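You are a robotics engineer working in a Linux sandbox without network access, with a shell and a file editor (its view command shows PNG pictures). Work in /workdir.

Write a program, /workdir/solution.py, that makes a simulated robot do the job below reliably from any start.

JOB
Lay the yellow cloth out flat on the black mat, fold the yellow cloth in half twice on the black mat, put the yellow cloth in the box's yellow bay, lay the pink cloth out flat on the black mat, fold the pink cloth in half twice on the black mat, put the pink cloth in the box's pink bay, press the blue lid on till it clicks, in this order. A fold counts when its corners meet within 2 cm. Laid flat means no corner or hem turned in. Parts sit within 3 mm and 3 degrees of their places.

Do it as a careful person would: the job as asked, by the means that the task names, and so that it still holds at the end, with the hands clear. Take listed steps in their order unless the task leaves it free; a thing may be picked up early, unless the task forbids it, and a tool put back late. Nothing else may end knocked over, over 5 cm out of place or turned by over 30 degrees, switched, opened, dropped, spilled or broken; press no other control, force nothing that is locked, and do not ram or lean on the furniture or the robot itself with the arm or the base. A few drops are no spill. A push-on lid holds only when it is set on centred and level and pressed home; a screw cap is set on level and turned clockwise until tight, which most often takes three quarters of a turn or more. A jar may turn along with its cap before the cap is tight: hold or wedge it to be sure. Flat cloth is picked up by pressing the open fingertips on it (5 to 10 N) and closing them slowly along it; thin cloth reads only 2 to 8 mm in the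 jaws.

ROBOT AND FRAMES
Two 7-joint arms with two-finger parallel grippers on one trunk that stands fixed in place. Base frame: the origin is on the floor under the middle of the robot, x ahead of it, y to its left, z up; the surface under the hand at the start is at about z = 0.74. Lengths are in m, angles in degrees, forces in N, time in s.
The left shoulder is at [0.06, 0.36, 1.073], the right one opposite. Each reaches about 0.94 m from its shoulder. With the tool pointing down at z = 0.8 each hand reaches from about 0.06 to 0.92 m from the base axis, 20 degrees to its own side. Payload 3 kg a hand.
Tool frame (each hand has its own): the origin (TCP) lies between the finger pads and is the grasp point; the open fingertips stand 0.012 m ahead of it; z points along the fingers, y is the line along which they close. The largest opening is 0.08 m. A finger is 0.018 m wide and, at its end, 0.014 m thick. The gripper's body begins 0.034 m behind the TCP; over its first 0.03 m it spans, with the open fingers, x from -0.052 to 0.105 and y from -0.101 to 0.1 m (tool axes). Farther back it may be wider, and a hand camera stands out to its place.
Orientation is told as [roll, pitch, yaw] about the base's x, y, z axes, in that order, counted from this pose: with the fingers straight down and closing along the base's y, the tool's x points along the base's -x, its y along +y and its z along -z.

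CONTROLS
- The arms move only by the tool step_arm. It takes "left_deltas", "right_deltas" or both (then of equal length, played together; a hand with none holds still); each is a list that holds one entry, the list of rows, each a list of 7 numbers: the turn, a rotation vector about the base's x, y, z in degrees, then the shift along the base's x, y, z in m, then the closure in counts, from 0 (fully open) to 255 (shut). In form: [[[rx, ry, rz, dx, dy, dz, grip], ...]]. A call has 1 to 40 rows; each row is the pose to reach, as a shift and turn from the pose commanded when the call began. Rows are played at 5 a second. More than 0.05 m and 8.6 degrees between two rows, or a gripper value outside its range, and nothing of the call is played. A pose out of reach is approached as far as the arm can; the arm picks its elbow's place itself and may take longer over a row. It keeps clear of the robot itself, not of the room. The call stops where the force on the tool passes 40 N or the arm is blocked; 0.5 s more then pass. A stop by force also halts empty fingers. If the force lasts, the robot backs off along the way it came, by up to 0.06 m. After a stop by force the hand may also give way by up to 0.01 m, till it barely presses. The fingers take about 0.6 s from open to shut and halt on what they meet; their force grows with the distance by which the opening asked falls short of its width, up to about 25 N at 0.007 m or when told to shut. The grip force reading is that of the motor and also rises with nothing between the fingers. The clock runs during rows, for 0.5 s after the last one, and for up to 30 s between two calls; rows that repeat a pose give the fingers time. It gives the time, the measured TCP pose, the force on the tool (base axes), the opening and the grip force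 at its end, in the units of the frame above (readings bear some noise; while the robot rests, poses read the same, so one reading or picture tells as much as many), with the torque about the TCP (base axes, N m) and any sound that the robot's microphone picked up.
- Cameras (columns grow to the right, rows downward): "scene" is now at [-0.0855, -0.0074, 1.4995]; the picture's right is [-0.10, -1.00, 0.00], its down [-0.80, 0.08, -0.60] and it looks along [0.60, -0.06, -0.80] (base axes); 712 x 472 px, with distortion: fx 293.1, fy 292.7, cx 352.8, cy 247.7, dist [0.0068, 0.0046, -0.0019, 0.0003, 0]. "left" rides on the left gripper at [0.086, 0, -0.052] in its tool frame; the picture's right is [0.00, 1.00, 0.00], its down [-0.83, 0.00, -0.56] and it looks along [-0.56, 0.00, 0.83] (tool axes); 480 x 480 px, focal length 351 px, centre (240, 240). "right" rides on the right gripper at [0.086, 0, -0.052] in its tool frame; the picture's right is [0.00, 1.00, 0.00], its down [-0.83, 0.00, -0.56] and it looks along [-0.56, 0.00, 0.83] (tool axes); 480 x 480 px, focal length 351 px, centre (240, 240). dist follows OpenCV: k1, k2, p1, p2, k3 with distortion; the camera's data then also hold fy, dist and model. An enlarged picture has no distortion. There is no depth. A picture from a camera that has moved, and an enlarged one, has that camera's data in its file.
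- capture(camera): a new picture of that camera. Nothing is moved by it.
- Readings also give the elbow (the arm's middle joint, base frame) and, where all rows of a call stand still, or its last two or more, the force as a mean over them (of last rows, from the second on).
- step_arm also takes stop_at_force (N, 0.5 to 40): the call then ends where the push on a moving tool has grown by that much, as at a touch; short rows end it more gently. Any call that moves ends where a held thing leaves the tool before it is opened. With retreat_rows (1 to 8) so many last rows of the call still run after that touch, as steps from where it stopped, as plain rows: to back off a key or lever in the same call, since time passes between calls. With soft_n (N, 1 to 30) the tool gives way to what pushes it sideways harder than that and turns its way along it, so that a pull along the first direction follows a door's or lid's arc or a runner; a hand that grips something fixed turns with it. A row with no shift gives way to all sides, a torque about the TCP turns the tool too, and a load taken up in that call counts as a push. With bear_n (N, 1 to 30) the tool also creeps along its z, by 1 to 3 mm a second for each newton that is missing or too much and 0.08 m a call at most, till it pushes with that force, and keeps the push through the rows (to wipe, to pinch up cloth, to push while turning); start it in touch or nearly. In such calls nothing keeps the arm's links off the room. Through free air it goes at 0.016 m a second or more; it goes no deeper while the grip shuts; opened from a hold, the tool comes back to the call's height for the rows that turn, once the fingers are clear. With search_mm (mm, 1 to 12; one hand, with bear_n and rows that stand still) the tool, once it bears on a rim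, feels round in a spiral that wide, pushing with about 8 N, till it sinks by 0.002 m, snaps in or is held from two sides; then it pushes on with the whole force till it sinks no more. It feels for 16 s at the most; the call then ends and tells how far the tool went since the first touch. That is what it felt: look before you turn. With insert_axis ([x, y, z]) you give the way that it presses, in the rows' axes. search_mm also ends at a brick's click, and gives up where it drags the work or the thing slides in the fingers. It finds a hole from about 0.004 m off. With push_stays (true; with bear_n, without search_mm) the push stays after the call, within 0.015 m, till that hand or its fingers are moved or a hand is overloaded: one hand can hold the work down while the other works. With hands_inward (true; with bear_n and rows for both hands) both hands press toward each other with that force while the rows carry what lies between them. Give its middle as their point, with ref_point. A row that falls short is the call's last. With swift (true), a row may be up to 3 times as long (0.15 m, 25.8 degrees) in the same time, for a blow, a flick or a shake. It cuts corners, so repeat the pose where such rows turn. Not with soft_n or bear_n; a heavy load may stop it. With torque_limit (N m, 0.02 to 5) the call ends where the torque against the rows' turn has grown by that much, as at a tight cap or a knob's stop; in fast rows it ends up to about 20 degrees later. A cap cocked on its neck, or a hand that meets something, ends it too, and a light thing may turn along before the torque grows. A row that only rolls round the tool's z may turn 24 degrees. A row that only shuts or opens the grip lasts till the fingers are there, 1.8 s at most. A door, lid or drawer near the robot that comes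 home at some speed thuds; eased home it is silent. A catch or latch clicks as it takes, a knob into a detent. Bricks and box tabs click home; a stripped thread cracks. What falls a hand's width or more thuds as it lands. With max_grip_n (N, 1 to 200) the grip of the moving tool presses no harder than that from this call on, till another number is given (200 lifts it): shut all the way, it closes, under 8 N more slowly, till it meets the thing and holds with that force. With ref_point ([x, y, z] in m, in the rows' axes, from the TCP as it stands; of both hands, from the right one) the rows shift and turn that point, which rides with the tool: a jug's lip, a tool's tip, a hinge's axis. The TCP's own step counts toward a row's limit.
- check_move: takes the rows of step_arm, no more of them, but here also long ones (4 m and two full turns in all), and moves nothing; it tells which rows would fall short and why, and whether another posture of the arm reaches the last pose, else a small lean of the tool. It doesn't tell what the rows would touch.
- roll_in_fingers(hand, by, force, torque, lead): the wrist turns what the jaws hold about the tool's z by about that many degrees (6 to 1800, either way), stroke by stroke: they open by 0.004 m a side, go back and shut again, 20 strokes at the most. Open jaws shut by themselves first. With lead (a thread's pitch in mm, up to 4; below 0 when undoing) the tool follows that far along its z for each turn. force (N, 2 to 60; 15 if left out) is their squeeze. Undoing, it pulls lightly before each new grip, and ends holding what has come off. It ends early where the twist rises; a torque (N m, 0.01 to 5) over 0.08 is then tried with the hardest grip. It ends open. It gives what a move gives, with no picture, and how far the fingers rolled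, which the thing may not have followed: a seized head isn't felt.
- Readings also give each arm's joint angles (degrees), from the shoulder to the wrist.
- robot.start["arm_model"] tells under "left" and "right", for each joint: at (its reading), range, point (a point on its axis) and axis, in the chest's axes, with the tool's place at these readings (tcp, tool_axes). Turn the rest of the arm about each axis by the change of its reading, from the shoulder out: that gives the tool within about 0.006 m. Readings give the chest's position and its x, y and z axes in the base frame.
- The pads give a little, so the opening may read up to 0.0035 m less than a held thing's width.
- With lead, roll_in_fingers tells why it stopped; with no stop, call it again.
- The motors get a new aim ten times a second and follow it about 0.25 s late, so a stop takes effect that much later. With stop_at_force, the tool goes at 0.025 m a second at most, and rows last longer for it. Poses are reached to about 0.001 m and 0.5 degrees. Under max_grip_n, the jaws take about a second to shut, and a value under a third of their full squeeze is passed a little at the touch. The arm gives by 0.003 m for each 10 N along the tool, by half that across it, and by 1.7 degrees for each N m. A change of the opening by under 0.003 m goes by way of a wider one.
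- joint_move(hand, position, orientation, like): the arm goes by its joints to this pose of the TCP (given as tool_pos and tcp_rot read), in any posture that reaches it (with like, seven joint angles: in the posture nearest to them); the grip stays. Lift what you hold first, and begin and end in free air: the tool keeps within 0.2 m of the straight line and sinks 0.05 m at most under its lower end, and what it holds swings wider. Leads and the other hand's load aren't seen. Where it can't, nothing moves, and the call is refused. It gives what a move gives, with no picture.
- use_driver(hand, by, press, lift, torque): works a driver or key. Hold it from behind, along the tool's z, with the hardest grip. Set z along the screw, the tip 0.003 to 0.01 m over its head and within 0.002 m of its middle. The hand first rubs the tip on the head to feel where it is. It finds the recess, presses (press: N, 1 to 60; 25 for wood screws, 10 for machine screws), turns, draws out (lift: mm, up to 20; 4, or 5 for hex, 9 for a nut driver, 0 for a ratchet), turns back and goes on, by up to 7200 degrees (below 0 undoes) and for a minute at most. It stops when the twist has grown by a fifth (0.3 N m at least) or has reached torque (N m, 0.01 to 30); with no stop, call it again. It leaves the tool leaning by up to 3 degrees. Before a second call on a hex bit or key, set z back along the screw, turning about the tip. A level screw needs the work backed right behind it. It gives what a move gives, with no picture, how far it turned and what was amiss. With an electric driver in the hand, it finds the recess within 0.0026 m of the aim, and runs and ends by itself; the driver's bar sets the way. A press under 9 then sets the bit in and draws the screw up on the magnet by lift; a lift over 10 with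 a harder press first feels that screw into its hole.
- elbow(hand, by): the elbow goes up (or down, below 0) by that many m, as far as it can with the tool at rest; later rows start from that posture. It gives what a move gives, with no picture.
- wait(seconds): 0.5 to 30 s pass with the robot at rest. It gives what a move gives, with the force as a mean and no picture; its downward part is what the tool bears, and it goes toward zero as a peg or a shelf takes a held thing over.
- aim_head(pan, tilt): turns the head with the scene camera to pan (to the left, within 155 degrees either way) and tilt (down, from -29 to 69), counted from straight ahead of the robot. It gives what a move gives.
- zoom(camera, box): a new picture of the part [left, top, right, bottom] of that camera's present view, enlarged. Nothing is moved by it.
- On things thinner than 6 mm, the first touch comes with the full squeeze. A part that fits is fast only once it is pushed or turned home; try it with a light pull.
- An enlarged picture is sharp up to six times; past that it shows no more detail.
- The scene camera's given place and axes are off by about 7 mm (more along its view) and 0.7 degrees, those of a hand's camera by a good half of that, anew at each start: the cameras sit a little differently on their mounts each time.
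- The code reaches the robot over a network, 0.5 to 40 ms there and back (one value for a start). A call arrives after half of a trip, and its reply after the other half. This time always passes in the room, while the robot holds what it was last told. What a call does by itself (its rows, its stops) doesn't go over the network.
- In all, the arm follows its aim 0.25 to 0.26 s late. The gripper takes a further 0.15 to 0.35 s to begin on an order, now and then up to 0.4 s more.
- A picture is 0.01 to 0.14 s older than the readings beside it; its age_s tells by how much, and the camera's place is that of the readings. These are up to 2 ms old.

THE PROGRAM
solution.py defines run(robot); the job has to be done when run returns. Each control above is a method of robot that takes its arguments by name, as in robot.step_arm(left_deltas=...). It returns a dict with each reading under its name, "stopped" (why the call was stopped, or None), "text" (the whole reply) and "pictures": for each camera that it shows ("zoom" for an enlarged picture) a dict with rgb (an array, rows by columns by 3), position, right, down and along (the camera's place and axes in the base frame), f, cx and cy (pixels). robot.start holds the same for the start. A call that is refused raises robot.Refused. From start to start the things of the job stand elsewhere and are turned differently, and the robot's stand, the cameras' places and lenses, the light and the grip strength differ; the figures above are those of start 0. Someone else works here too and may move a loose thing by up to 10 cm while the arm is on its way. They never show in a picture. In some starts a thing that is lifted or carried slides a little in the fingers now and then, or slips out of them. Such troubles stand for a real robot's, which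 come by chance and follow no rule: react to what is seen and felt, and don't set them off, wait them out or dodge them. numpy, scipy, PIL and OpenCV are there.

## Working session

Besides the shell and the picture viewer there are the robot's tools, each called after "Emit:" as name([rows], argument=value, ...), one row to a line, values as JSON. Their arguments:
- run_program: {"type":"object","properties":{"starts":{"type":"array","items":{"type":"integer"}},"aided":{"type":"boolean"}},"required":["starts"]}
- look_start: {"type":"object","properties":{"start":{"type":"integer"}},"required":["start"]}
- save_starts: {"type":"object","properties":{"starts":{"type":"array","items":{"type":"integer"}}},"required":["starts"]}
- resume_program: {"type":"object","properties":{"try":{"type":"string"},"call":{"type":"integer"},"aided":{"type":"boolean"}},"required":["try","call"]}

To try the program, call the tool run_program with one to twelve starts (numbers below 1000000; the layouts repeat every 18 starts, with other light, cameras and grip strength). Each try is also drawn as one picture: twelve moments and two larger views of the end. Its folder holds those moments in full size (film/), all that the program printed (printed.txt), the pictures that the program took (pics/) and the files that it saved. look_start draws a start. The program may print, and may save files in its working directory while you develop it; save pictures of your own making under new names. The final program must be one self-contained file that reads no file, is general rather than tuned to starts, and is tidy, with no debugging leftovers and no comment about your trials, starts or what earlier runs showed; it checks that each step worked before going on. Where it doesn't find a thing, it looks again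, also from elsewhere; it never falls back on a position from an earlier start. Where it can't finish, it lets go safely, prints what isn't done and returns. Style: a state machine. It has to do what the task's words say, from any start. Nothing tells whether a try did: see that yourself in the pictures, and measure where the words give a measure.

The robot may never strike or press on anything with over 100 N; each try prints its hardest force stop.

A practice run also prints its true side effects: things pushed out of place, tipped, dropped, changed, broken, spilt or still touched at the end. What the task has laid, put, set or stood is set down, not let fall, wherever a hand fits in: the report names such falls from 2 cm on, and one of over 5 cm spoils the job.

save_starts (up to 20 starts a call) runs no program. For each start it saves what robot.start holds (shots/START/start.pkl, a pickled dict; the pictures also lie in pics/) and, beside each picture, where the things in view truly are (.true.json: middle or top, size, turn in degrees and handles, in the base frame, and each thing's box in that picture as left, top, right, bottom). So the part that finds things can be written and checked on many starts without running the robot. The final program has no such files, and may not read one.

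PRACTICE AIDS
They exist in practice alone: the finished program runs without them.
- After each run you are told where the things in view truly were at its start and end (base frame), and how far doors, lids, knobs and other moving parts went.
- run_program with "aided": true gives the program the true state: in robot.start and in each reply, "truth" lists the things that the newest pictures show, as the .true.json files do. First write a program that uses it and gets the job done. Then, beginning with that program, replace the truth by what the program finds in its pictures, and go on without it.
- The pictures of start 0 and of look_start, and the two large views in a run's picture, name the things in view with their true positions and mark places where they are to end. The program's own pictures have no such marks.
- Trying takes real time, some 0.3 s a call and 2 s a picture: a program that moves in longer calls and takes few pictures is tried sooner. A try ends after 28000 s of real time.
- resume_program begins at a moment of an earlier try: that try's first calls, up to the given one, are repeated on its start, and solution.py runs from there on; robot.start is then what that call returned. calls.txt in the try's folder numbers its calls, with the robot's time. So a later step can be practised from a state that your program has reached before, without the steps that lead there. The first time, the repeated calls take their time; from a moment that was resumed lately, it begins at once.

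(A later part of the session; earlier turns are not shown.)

View /workdir/dev/m.png

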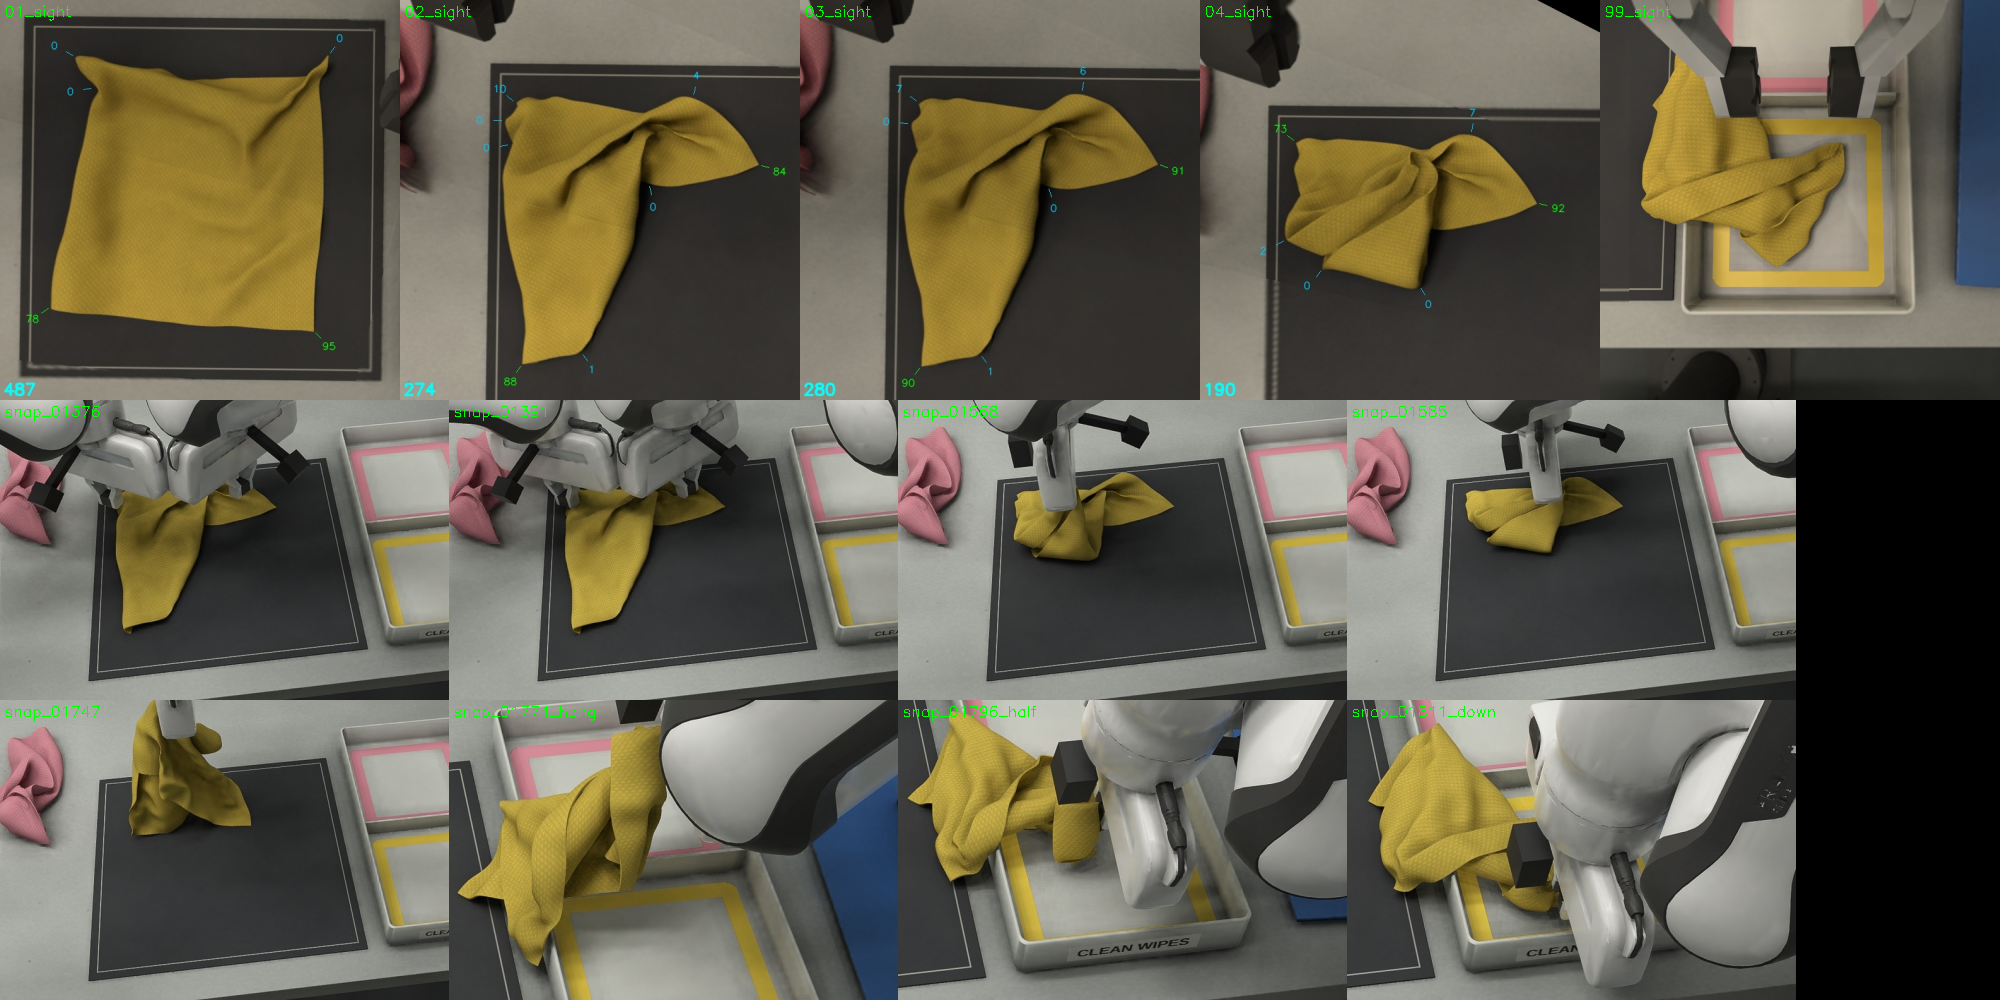

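```bash
cd /workdir/dev; ls -la; cat mk.sh; cat p0_dev.py; cat p1_core.py
```

```text
total 8132
drwxr-xr-x 2 agent agent    4096 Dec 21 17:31 .
drwxr-xr-x 8 agent agent    4096 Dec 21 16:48 ..
-rw-r--r-- 1 agent agent    1332 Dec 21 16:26 e1.py
-rw-r--r-- 1 agent agent     654 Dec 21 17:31 e10.py
-rw-r--r-- 1 agent agent    1298 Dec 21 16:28 e2.py
-rw-r--r-- 1 agent agent    2161 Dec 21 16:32 e3.py
-rw-r--r-- 1 agent agent    6171 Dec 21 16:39 e4.py
-rw-r--r-- 1 agent agent    7276 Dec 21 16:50 e5.py
-rw-r--r-- 1 agent agent     398 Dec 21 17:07 e6.py
-rw-r--r-- 1 agent agent     466 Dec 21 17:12 e7.py
-rw-r--r-- 1 agent agent    2131 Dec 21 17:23 e8.py
-rw-r--r-- 1 agent agent    2953 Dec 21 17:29 e9.py
-rw-r--r-- 1 agent agent   39968 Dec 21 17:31 lib.py
-rw-r--r-- 1 agent agent     720 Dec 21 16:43 load.py
-rwxr-xr-x 1 agent agent     281 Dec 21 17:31 log.sh
-rw-r--r-- 1 agent agent 2275921 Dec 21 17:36 m.png
-rw-r--r-- 1 agent agent  891054 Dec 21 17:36 m0.png
-rw-r--r-- 1 agent agent 2486515 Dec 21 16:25 m1.png
-rw-r--r-- 1 agent agent 2430045 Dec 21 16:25 m2.png
-rwxr-xr-x 1 agent agent     330 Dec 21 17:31 mk.sh
-rw-r--r-- 1 agent agent     733 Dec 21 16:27 mont.py
-rw-r--r-- 1 agent agent    8816 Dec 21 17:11 old_p2.txt
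-rw-r--r-- 1 agent agent    1733 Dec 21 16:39 p0_dev.py
-rw-r--r-- 1 agent agent   19909 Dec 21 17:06 p1_core.py
-rw-r--r-- 1 agent agent   10504 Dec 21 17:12 p2_cloth.py
-rw-r--r-- 1 agent agent    6577 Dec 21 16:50 p4_plan.py
-rw-r--r-- 1 agent agent    1245 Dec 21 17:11 p9_draw.py
-rw-r--r-- 1 agent agent    2252 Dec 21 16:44 t1.py
-rw-r--r-- 1 agent agent     718 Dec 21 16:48 t2.py
-rw-r--r-- 1 agent agent     388 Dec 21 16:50 t3.py
-rw-r--r-- 1 agent agent     345 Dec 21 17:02 t4.py
-rw-r--r-- 1 agent agent     539 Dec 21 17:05 t5.py
-rw-r--r-- 1 agent agent    2742 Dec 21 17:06 t6.py
-rw-r--r-- 1 agent agent     444 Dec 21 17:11 t7.py
-rw-r--r-- 1 agent agent    4055 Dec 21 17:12 xf.py
-rw-r--r-- 1 agent agent    5474 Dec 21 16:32 xlib.py
-rw-r--r-- 1 agent agent    6381 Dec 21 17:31 xs.py
-rw-r--r-- 1 agent agent    7040 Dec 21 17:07 xw.py
#!/bin/bash
cd /workdir/dev
cat $(ls p[1-7]_*.py) p0_dev.py p9_draw.py > lib.py
if [ -n "$1" ]; then cat lib.py "$@" > ../solution.py; else cat lib.py p8_run.py > ../solution.py; fi
echo '
_run = run
def run(robot):
    try: _run(robot)
    finally: print(" " * 2500 + ".")' >> ../solution.py
python3 -m py_compile ../solution.py


import pickle, time
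_T0 = time.time()
_N = [0]
def trace(kind, *a):
    if kind == "step":
        arms, opt = a; l = arms.reply
        print("   . t=%.1f" % l["time_s"], *["%s %s %s F%s w%.4f g%.0f" % (h[0].upper(), np.round(l[h + "_tool_pos"], 3).tolist(), np.round(l[h + "_tcp_rot"]).astype(int).tolist(), np.round(l[h + "_contact_force"]).astype(int).tolist(), l[h + "_grip_width"], l[h + "_grip_force"]) for h in ("left", "right")], opt or "", ("STOP:" + l["stopped"][:150]) if l["stopped"] else "", *[s[:200] for s in l["text"].split("\n") if s and not s.startswith(("time_s", "left_", "right_", "chest", "head", "left joints", "right joints", "stopped in"))], flush=True)
    elif kind == "calib":
        x, r, n = a
        print("calib mat", np.round(x[:4], 4), "rms %.2f" % np.sqrt(np.mean(np.minimum(r[:-18] ** 2, 4))), n, np.round(x[4:] * 1000, 1).tolist())
    elif kind == "save":
        _N[0] += 1
        name = "%02d_%s" % (_N[0], a[0])
        def plain(o):
            if isinstance(o, View):
                d = dict(o.__dict__); d["rgb"] = cv2.imencode(".png", o.rgb)[1]; return ("View", d)
            if isinstance(o, Rectangle): return ("Rect", dict(o.__dict__))
            if isinstance(o, (list, tuple)): return [plain(i) for i in o]
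            if isinstance(o, dict): return {k: plain(v) for k, v in o.items()}
            return o
        pickle.dump(plain(a[1]), open(name + ".pkl", "wb")); print("saved", name, "real %.0f" % (time.time() - _T0))
    elif kind == "img":
        cv2.imwrite("%02d_%s.jpg" % (_N[0], a[0]), a[1][..., ::-1], [cv2.IMWRITE_JPEG_QUALITY, 92])
    else:
        print(kind, *[np.round(i, 4).tolist() if isinstance(i, (np.ndarray, float)) else i for i in a], flush=True)
"""Flatten, fold and box two cloths with a two-armed robot, then press the lid on."""
import copy
import functools
import itertools
import math

import cv2
import numpy as np
from scipy import ndimage, optimize
from scipy.spatial.transform import Rotation

HANDS = ("left", "right")
SIDE = {"left": 1.0, "right": -1.0}
SHOULDER = {"left": np.array([0.06, 0.36, 1.073]), "right": np.array([0.06, -0.36, 1.073])}
TOOL_DOWN = np.diag([-1.0, 1.0, -1.0])
CAMERA_PLACE = np.array([0.086, 0.0, -0.052])
CAMERA_LEAN = math.atan2(0.56, 0.83)
TIP = 0.012
OPEN = 0.08
TABLE_Z = 0.74
MAT_Z = 0.742
MAT_SIZE = 0.33


# ---------------------------------------------------------------- geometry

def unit(v):
    v = np.asarray(v, float)
    return v / max(np.linalg.norm(v), 1e-12)


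def dist(a, b):
    return float(np.linalg.norm(np.asarray(a, float) - np.asarray(b, float)))


def perp(v):
    return np.array([-v[1], v[0]])


def cross(a, b):
    return a[..., 0] * b[..., 1] - a[..., 1] * b[..., 0]


def heading(v):
    return math.degrees(math.atan2(v[1], v[0]))


def direction(degrees):
    return np.array([math.cos(math.radians(degrees)), math.sin(math.radians(degrees))])


def wrap(angle, period=360.0, about=0.0):
    """The angle, shifted by whole periods to lie nearest to `about`."""
    return (angle - about + period / 2) % period - period / 2 + about


def pose(xy, z, yaw=0.0, pitch=0.0, roll=0.0):
    """A tool pose as x, y, z, roll, pitch, yaw."""
    return np.array([xy[0], xy[1], z, roll, pitch, yaw], float)


def tool_axes(p):
    return Rotation.from_euler("xyz", p[3:], degrees=True).as_matrix() @ TOOL_DOWN


def aimed(eye, target, yaw=0.0):
    """The tool pose that puts the hand camera at `eye`, looking at `target`."""
    d = Rotation.from_euler("z", -yaw, degrees=True).apply(unit(np.subtract(target, eye)))
    roll = math.asin(np.clip(d[1] / math.cos(CAMERA_LEAN), -1, 1))
    pitch = math.atan2(math.tan(CAMERA_LEAN), math.cos(roll)) - math.atan2(d[0], -d[2])
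    p = pose(eye, eye[2], yaw, math.degrees(pitch), math.degrees(roll))
    p[:3] -= tool_axes(p) @ CAMERA_PLACE
    return p


def stretch_of_arm(hand, p):
    """Distance from the shoulder to the wrist at a tool pose; the arm is straight at 0.719 m."""
    z = tool_axes(p)[:, 2]
    flange = p[:3] - 0.207 * z
    back = SHOULDER[hand] - flange
    return dist(flange + 0.088 * unit(back - z * (back @ z)), SHOULDER[hand])


# ---------------------------------------------------------------- arms

class Arms:
    """Both arms, driven through absolute tool poses."""

    def __init__(self, robot):
        self.robot = robot
        self.reply = robot.start
        self.aim = {h: np.zeros(6) for h in HANDS}
        self.gap = {}
        for h in HANDS:
            self.aim[h] = self.measured(h)
            self.gap[h] = OPEN if self.width(h) > 0.07 else 0.0

    def measured(self, hand):
        p = np.array([*self.reply[hand + "_tool_pos"], *self.reply[hand + "_tcp_rot"]], float)
        p[5] = wrap(p[5], about=self.aim[hand][5])
        return p

    def force(self, hand):
        return np.array(self.reply[hand + "_contact_force"], float)

    def width(self, hand):
        return self.reply[hand + "_grip_width"]

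    def _deltas(self, hand, poses, gaps):
        start = self.aim[hand]
        undo = tool_axes(start).T
        rows = []
        for p, gap in zip(poses, gaps):
            turn = Rotation.from_matrix(tool_axes(p) @ undo).as_rotvec(degrees=True)
            closure = int(round(255 * (1 - np.clip(gap / OPEN, 0, 1))))
            rows.append([*map(float, turn), *map(float, p[:3] - start[:3]), closure])
        return [rows]

    def play(self, rows, gaps=None, **options):
        """Play equally long lists of poses; False if the robot stopped short."""
        count = len(next(iter(rows.values())))
        gaps = {h: (gaps or {}).get(h, [self.gap[h]] * count) for h in rows}
        first = 0
        while first < count:
            last = first + 1
            while (last < min(count, first + 40)
                   and all(abs(rows[h][last][5] - self.aim[h][5]) < 160 for h in rows)):
                last += 1
            deltas = {h + "_deltas": self._deltas(h, rows[h][first:last], gaps[h][first:last]) for h in rows}
            self.reply = self.robot.step_arm(**deltas, **options)
            stopped = bool(self.reply["stopped"]) or "out of reach" in self.reply["text"]
            trace("step", self, options)  # DEV
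            for h in rows:
                self.aim[h] = np.array(rows[h][last - 1], float)
                self.gap[h] = gaps[h][last - 1]
                found = self.measured(h)
                astray = dist(found[:3], self.aim[h][:3]) > 0.012 or np.abs(found - self.aim[h])[3:].max() > 4
                if stopped or astray or "bear_n" in options:
                    self.aim[h] = found
            if stopped:
                return False
            first = last
        return True

    def rows_through(self, ways, step, turn):
        """Rows that lead the hands, in step with each other, through their way points."""
        rows = {h: [] for h in ways}
        at = {h: self.aim[h] for h in ways}
        for goals in zip(*ways.values()):
            goals = dict(zip(ways, goals))
            count = max(max(dist(goals[h][:3], at[h][:3]) / step, dist(goals[h][3:], at[h][3:]) / turn)
                        for h in ways)
            count = max(1, math.ceil(count))
            for h in ways:
                rows[h] += [at[h] + (goals[h] - at[h]) * (i + 1) / count for i in range(count)]
            at = goals
        return rows

    def move(self, ways, step=0.045, turn=8.0, rest=0, **options):
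        ways = {h: np.atleast_2d(w) for h, w in ways.items()}
        rows = self.rows_through(ways, step, turn)
        return self.play({h: r + [r[-1]] * rest for h, r in rows.items()}, **options)

    def travel(self, ways, rest=1):
        """A quick move through free air."""
        return self.move(ways, step=0.085, turn=16.0, rest=rest, swift=True)

    def shifted(self, hand, dx=0.0, dy=0.0, dz=0.0):
        return self.aim[hand] + [dx, dy, dz, 0, 0, 0]

    def set_gap(self, gaps, **options):
        return self.play({h: [self.aim[h]] for h in gaps}, {h: [g] for h, g in gaps.items()}, **options)


# ---------------------------------------------------------------- cameras

class View:
    """A picture together with its camera, corrected by the mount's calibrated error."""

    def __init__(self, camera, picture, error):
        self.camera = camera
        self.rgb = np.ascontiguousarray(picture["rgb"], np.uint8)
        self.focal = np.array([picture["f"], picture.get("fy", picture["f"])], float)
        self.centre = np.array([picture["cx"], picture["cy"]], float) - 0.5
        self.lens = np.array(picture.get("dist", np.zeros(5)), float)
        self.given_eye = np.array(picture["position"], float)
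        self.given_axes = np.column_stack([picture["right"], picture["down"], picture["along"]])
        self.correct(error)

    def correct(self, error):
        self.eye = self.given_eye + self.given_axes @ error[:3]
        self.axes = self.given_axes @ Rotation.from_rotvec(error[3:]).as_matrix()

    def pixels(self, points):
        local = (np.asarray(points, float) - self.eye) @ self.axes
        depth = np.maximum(local[..., 2], 1e-6)
        x, y = local[..., 0] / depth, local[..., 1] / depth
        if self.lens.any():
            k1, k2, p1, p2, k3 = self.lens
            r2 = np.minimum(x * x + y * y, 4.0)
            k = 1 + r2 * (k1 + r2 * (k2 + r2 * k3))
            x, y = (x * k + 2 * p1 * x * y + p2 * (r2 + 2 * x * x),
                    y * k + p1 * (r2 + 2 * y * y) + 2 * p2 * x * y)
        return np.stack([x, y], -1) * self.focal + self.centre

    def on_plane(self, pixels, z):
        """Where the rays through these pixels meet the level plane at height z."""
        flat = (np.asarray(pixels, float).reshape(-1, 2) - self.centre) / self.focal
        if self.lens.any():
            flat = cv2.undistortPoints(flat[:, None], np.eye(3), self.lens)[:, 0]
        rays = np.column_stack([flat, np.ones(len(flat))]) @ self.axes.T
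        return self.eye[:2] + rays[:, :2] * ((z - self.eye[2]) / rays[:, 2:])

    def sample(self, xy, z):
        """The colours seen at an array of points on the level plane at height z."""
        points = np.concatenate([xy, np.broadcast_to(z, xy.shape[:-1])[..., None]], -1)
        where = self.pixels(points).astype(np.float32)
        return cv2.remap(self.rgb, where[..., 0], where[..., 1], cv2.INTER_LINEAR)

    def from_above(self, grid, z, image=None):
        """The picture (or an image of its size) redrawn on a map of the level plane at height z."""
        image = self.rgb if image is None else image
        if self.lens.any():
            where = self.pixels(with_height(grid.points, z)).astype(np.float32)
            return cv2.remap(image, where[..., 0], where[..., 1], cv2.INTER_LINEAR)
        to_world = np.column_stack([[0, -grid.cell, 0], [-grid.cell, 0, 0], [*grid.origin, z] - self.eye])
        lens = np.array([[self.focal[0], 0, self.centre[0]], [0, self.focal[1], self.centre[1]], [0, 0, 1]])
        return cv2.warpPerspective(image, lens @ self.axes.T @ to_world, (grid.size, grid.size),
                                   flags=cv2.INTER_LINEAR | cv2.WARP_INVERSE_MAP)

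    def raised(self, xy, z_from, z_to):
        """Points seen on one level plane, moved along their rays to another."""
        return self.eye[:2] + (xy - self.eye[:2]) * (self.eye[2] - z_to) / (self.eye[2] - z_from)


class Grid:
    """A square map of the table: rows run toward the robot, columns to its right."""

    def __init__(self, centre, half, cell):
        self.cell = cell
        self.size = int(round(2 * half / cell))
        self.origin = np.asarray(centre[:2], float) + (self.size - 1) * cell / 2

    def points(self):
        return self.xy(np.stack(np.meshgrid(np.arange(self.size), np.arange(self.size)), -1))

    def cells(self, mask):
        return self.xy(np.argwhere(mask)[:, ::-1])

    def xy(self, pixels):
        return self.origin - np.asarray(pixels, float)[..., ::-1] * self.cell

    def pixels(self, xy):
        return ((self.origin - np.asarray(xy, float)) / self.cell)[..., ::-1]

    def read(self, image, xy):
        at = np.clip(np.round(self.pixels(xy)).astype(int), 0, self.size - 1)
        return image[at[..., 1], at[..., 0]]

    def fill(self, polygon):
        image = np.zeros((self.size, self.size), np.uint8)
        cv2.fillPoly(image, [np.round(self.pixels(polygon) * 8).astype(np.int32)], 1, shift=3)
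        return image > 0


class Eyes:
    """The three cameras and what is known of their mounting errors."""

    def __init__(self, robot):
        self.robot = robot
        self.error = {camera: np.zeros(6) for camera in ("scene", *HANDS)}

    def capture(self, camera):
        picture = self.robot.capture(camera=camera)["pictures"][camera]
        return View(camera, picture, self.error[camera])

    def zoom(self, camera, box):
        picture = self.robot.zoom(camera=camera, box=[float(b) for b in box])["pictures"]["zoom"]
        return View(camera, picture, self.error[camera])

    def zoom_on(self, whole, points):
        """An enlarged picture of the part of the view `whole` that holds these points."""
        height, width = whole.rgb.shape[:2]
        pixels = whole.pixels(points)
        low, high = pixels.min(0), pixels.max(0)
        scale = float(np.clip(max((high - low) / [width, height]), 1 / 6, 1.0))
        size = np.array([width, height]) * scale
        corner = np.clip((low + high - size) / 2, 0, [width, height] - size)
        return self.zoom(whole.camera, [*corner, *(corner + size)])

    def sharpen(self, whole, mask, factor=3):
        """A hand camera's view at a finer scale, pieced together from enlargements of the masked part."""
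        fine = copy.copy(whole)
        fine.rgb = cv2.resize(whole.rgb, None, fx=factor, fy=factor, interpolation=cv2.INTER_CUBIC)
        fine.focal, fine.centre = whole.focal * factor, (whole.centre + 0.5) * factor - 0.5
        size = len(mask) // factor
        wanted = cv2.dilate(mask.astype(np.uint8), disc(4)) > 0
        starts = []
        for used in (np.flatnonzero(wanted.any(0)), np.flatnonzero(wanted.any(1))):
            low, span = used[0], used[-1] + 1 - used[0]
            count = math.ceil(span / size)
            row = low + (span - count * size) // 2 + size * np.arange(count)
            starts.append(np.clip(row, 0, len(mask) - size))
        for left, top in itertools.product(*starts):
            if mask[top:top + size, left:left + size].any():
                tile = self.zoom(whole.camera, [left, top, left + size, top + size])
                target = fine.rgb[top * factor:(top + size) * factor, left * factor:(left + size) * factor]
                piece = cv2.resize(tile.rgb, target.shape[1::-1]).astype(np.float32)
                target[:] = np.clip(piece * (target.mean((0, 1)) / piece.mean((0, 1))), 0, 255)
        return fine


class Rectangle:
    """A level rectangle: its middle, the heading of its first axis and its two side lengths."""

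    def __init__(self, centre, yaw, size):
        self.centre = np.array(centre, float)
        self.yaw = float(yaw)
        self.size = np.array(size, float)

    @property
    def axes(self):
        return np.array([direction(self.yaw), direction(self.yaw + 90)])

    def at(self, local):
        return self.centre + np.asarray(local, float) @ self.axes

    def local(self, xy):
        return (np.asarray(xy, float) - self.centre) @ self.axes.T

    def corners(self, grow=0.0):
        return self.at(np.array([[1, 1], [-1, 1], [-1, -1], [1, -1]]) * (self.size / 2 + grow))

    def outside(self, xy):
        """How far points lie outside (below 0: inside) the rectangle."""
        return (np.abs(self.local(xy)) - self.size / 2).max(-1)

    @staticmethod
    def around(points, yaw_near=0.0):
        """The smallest rectangle round the points, its first axis within 45 degrees of yaw_near."""
        angle = cv2.minAreaRect((np.asarray(points) * 1000).astype(np.float32))[2]
        box = Rectangle((0, 0), wrap(angle, 90, yaw_near), (0, 0))
        local = box.local(points)
        low, high = local.min(0), local.max(0)
        return Rectangle(box.at((low + high) / 2), box.yaw, high - low)


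def with_height(xy, z):
    xy = np.asarray(xy, float)
    return np.concatenate([xy, np.full(xy.shape[:-1] + (1,), z)], -1)


def disc(radius):
    return cv2.getStructuringElement(cv2.MORPH_ELLIPSE, (2 * radius + 1, 2 * radius + 1))


def opened(mask, radius):
    return cv2.morphologyEx(mask.astype(np.uint8), cv2.MORPH_OPEN, disc(radius)) > 0


def closed(mask, radius):
    return cv2.morphologyEx(mask.astype(np.uint8), cv2.MORPH_CLOSE, disc(radius)) > 0


def blobs(mask, least=1):
    """The connected parts of a mask with at least so many pixels, the largest first."""
    count, labels, stats, _ = cv2.connectedComponentsWithStats(mask.astype(np.uint8))
    order = sorted(range(1, count), key=lambda i: -stats[i, cv2.CC_STAT_AREA])
    return [labels == i for i in order if stats[i, cv2.CC_STAT_AREA] >= least]


def colour_mask(rgb, colour):
    hsv = cv2.cvtColor(cv2.GaussianBlur(rgb, (3, 3), 0), cv2.COLOR_RGB2HSV).astype(int)
    hue, saturation, value = hsv[..., 0] * 2, hsv[..., 1], hsv[..., 2]
    if colour == "yellow":
        return (hue > 32) & (hue < 72) & (saturation > 115) & (value > 35)
    if colour == "pink":
        return ((hue > 310) | (hue < 12)) & (saturation > 62) & (value > 45)
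    return (hue > 200) & (hue < 240) & (saturation > 125) & (value > 30)


# ---------------------------------------------------------------- the mat and the calibration

def find_mat(view):
    """The dark square on the table, or None."""
    grid = Grid((0.6, 0.0), 0.55, 0.003)
    rgb = view.from_above(grid, MAT_Z)
    value = rgb.max(2).astype(float)
    side = int(MAT_SIZE / grid.cell)
    inner = ndimage.uniform_filter(value, int(side * 0.85))
    rough = np.sqrt(np.maximum(ndimage.uniform_filter(value ** 2, int(side * 0.85)) - inner ** 2, 0))
    ring = (ndimage.uniform_filter(value, side + 16) * (side + 16) ** 2
            - ndimage.uniform_filter(value, side) * side ** 2) / ((side + 16) ** 2 - side ** 2)
    score = (ring - inner - rough) / (ring + 20)
    row, column = np.unravel_index(np.argmax(score), score.shape)
    dark = opened(closed(value < (inner[row, column] + ring[row, column]) / 2, 1), 4)
    for blob in blobs(dark, side * side // 2):
        if blob[row, column]:
            mat = Rectangle.around(grid.points[blob])
            if np.abs(mat.size - MAT_SIZE).max() < 0.03:
                return Rectangle(mat.centre, mat.yaw, (MAT_SIZE, MAT_SIZE))
    return None


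def border_line_pixels(view, line, reach):
    """Pixels on the light line printed along the mat's edge, with the side that each belongs to."""
    found, sides = [], []
    offsets = np.arange(-reach, reach, 0.00025)
    along = np.linspace(-0.9, 0.9, 25) * line.size[0] / 2
    dark = np.percentile(view.sample(Grid(line.centre, 0.14, 0.01).points, MAT_Z).min(2), 25)
    for side in range(4):
        out = direction(line.yaw + 90 * side)
        points = (line.centre + out * (line.size[0] / 2 + offsets)[None, :, None]
                  + perp(out) * along[:, None, None])
        profiles = np.mean([view.sample(points + perp(out) * s, MAT_Z).astype(float).min(2)
                            for s in (-0.002, 0.0, 0.002)], 0)
        profiles = ndimage.gaussian_filter1d(profiles, 2.0, axis=1)
        flanks = np.maximum(profiles[:, :-32], profiles[:, 32:])
        ridge = (profiles[:, 16:-16] - flanks) * (flanks < 1.3 * dark + 10)
        for profile, strength, row in zip(profiles, ridge, points):
            k = int(np.argmax(strength)) + 16
            ground = max(profile[k - 16], profile[k + 16])
            if strength.max() > 0.25 * ground + 6:
                weight = np.maximum(profile[k - 12:k + 13] - (profile[k] + ground) / 2, 0)
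                found.append(weight @ row[k - 12:k + 13] / weight.sum())
                sides.append(side)
    return view.pixels(with_height(np.reshape(found, (-1, 2)), MAT_Z)), np.array(sides, int)


def calibrate(eyes, views, mat):
    """Fit the cameras' mounting errors and the mat's place to its printed line in several views."""
    cameras = list(eyes.error)
    spread = np.concatenate([[0.007] * 3 + [0.012] * 3 if c == "scene" else [0.004] * 3 + [0.007] * 3
                             for c in cameras])

    def unpack(x):
        for view in views:
            k = 4 + 6 * cameras.index(view.camera)
            view.correct(x[k:k + 6])
        return Rectangle(x[:2], math.degrees(x[2]), (x[3], x[3]))

    def misfit(x, seen):
        line = unpack(x)
        outward = np.array([direction(line.yaw + 90 * side) for side in range(4)])
        parts = [(((view.on_plane(pixels, MAT_Z) - line.centre) * outward[sides]).sum(1) - x[3] / 2) / 0.001
                 for view, (pixels, sides) in zip(views, seen) if len(sides)]
        return np.concatenate(parts + [x[4:] / spread])

    x = np.concatenate([mat.centre, [math.radians(mat.yaw), MAT_SIZE - 0.02], *eyes.error.values()])
    for reach in (0.055, 0.010):
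        line = unpack(x)
        seen = [border_line_pixels(view, line, reach) for view in views]
        if sum(len(sides) for _, sides in seen) < 40 * len(views):
            return None
        x = optimize.least_squares(misfit, x, args=(seen,), loss="soft_l1", x_scale=0.001).x
    trace("calib", x, misfit(x, seen), [len(s) for _, s in seen])  # DEV
    line = unpack(x)
    for i, camera in enumerate(cameras):
        eyes.error[camera] = x[4 + 6 * i:10 + 6 * i]
    return Rectangle(line.centre, line.yaw, (MAT_SIZE, MAT_SIZE))
```

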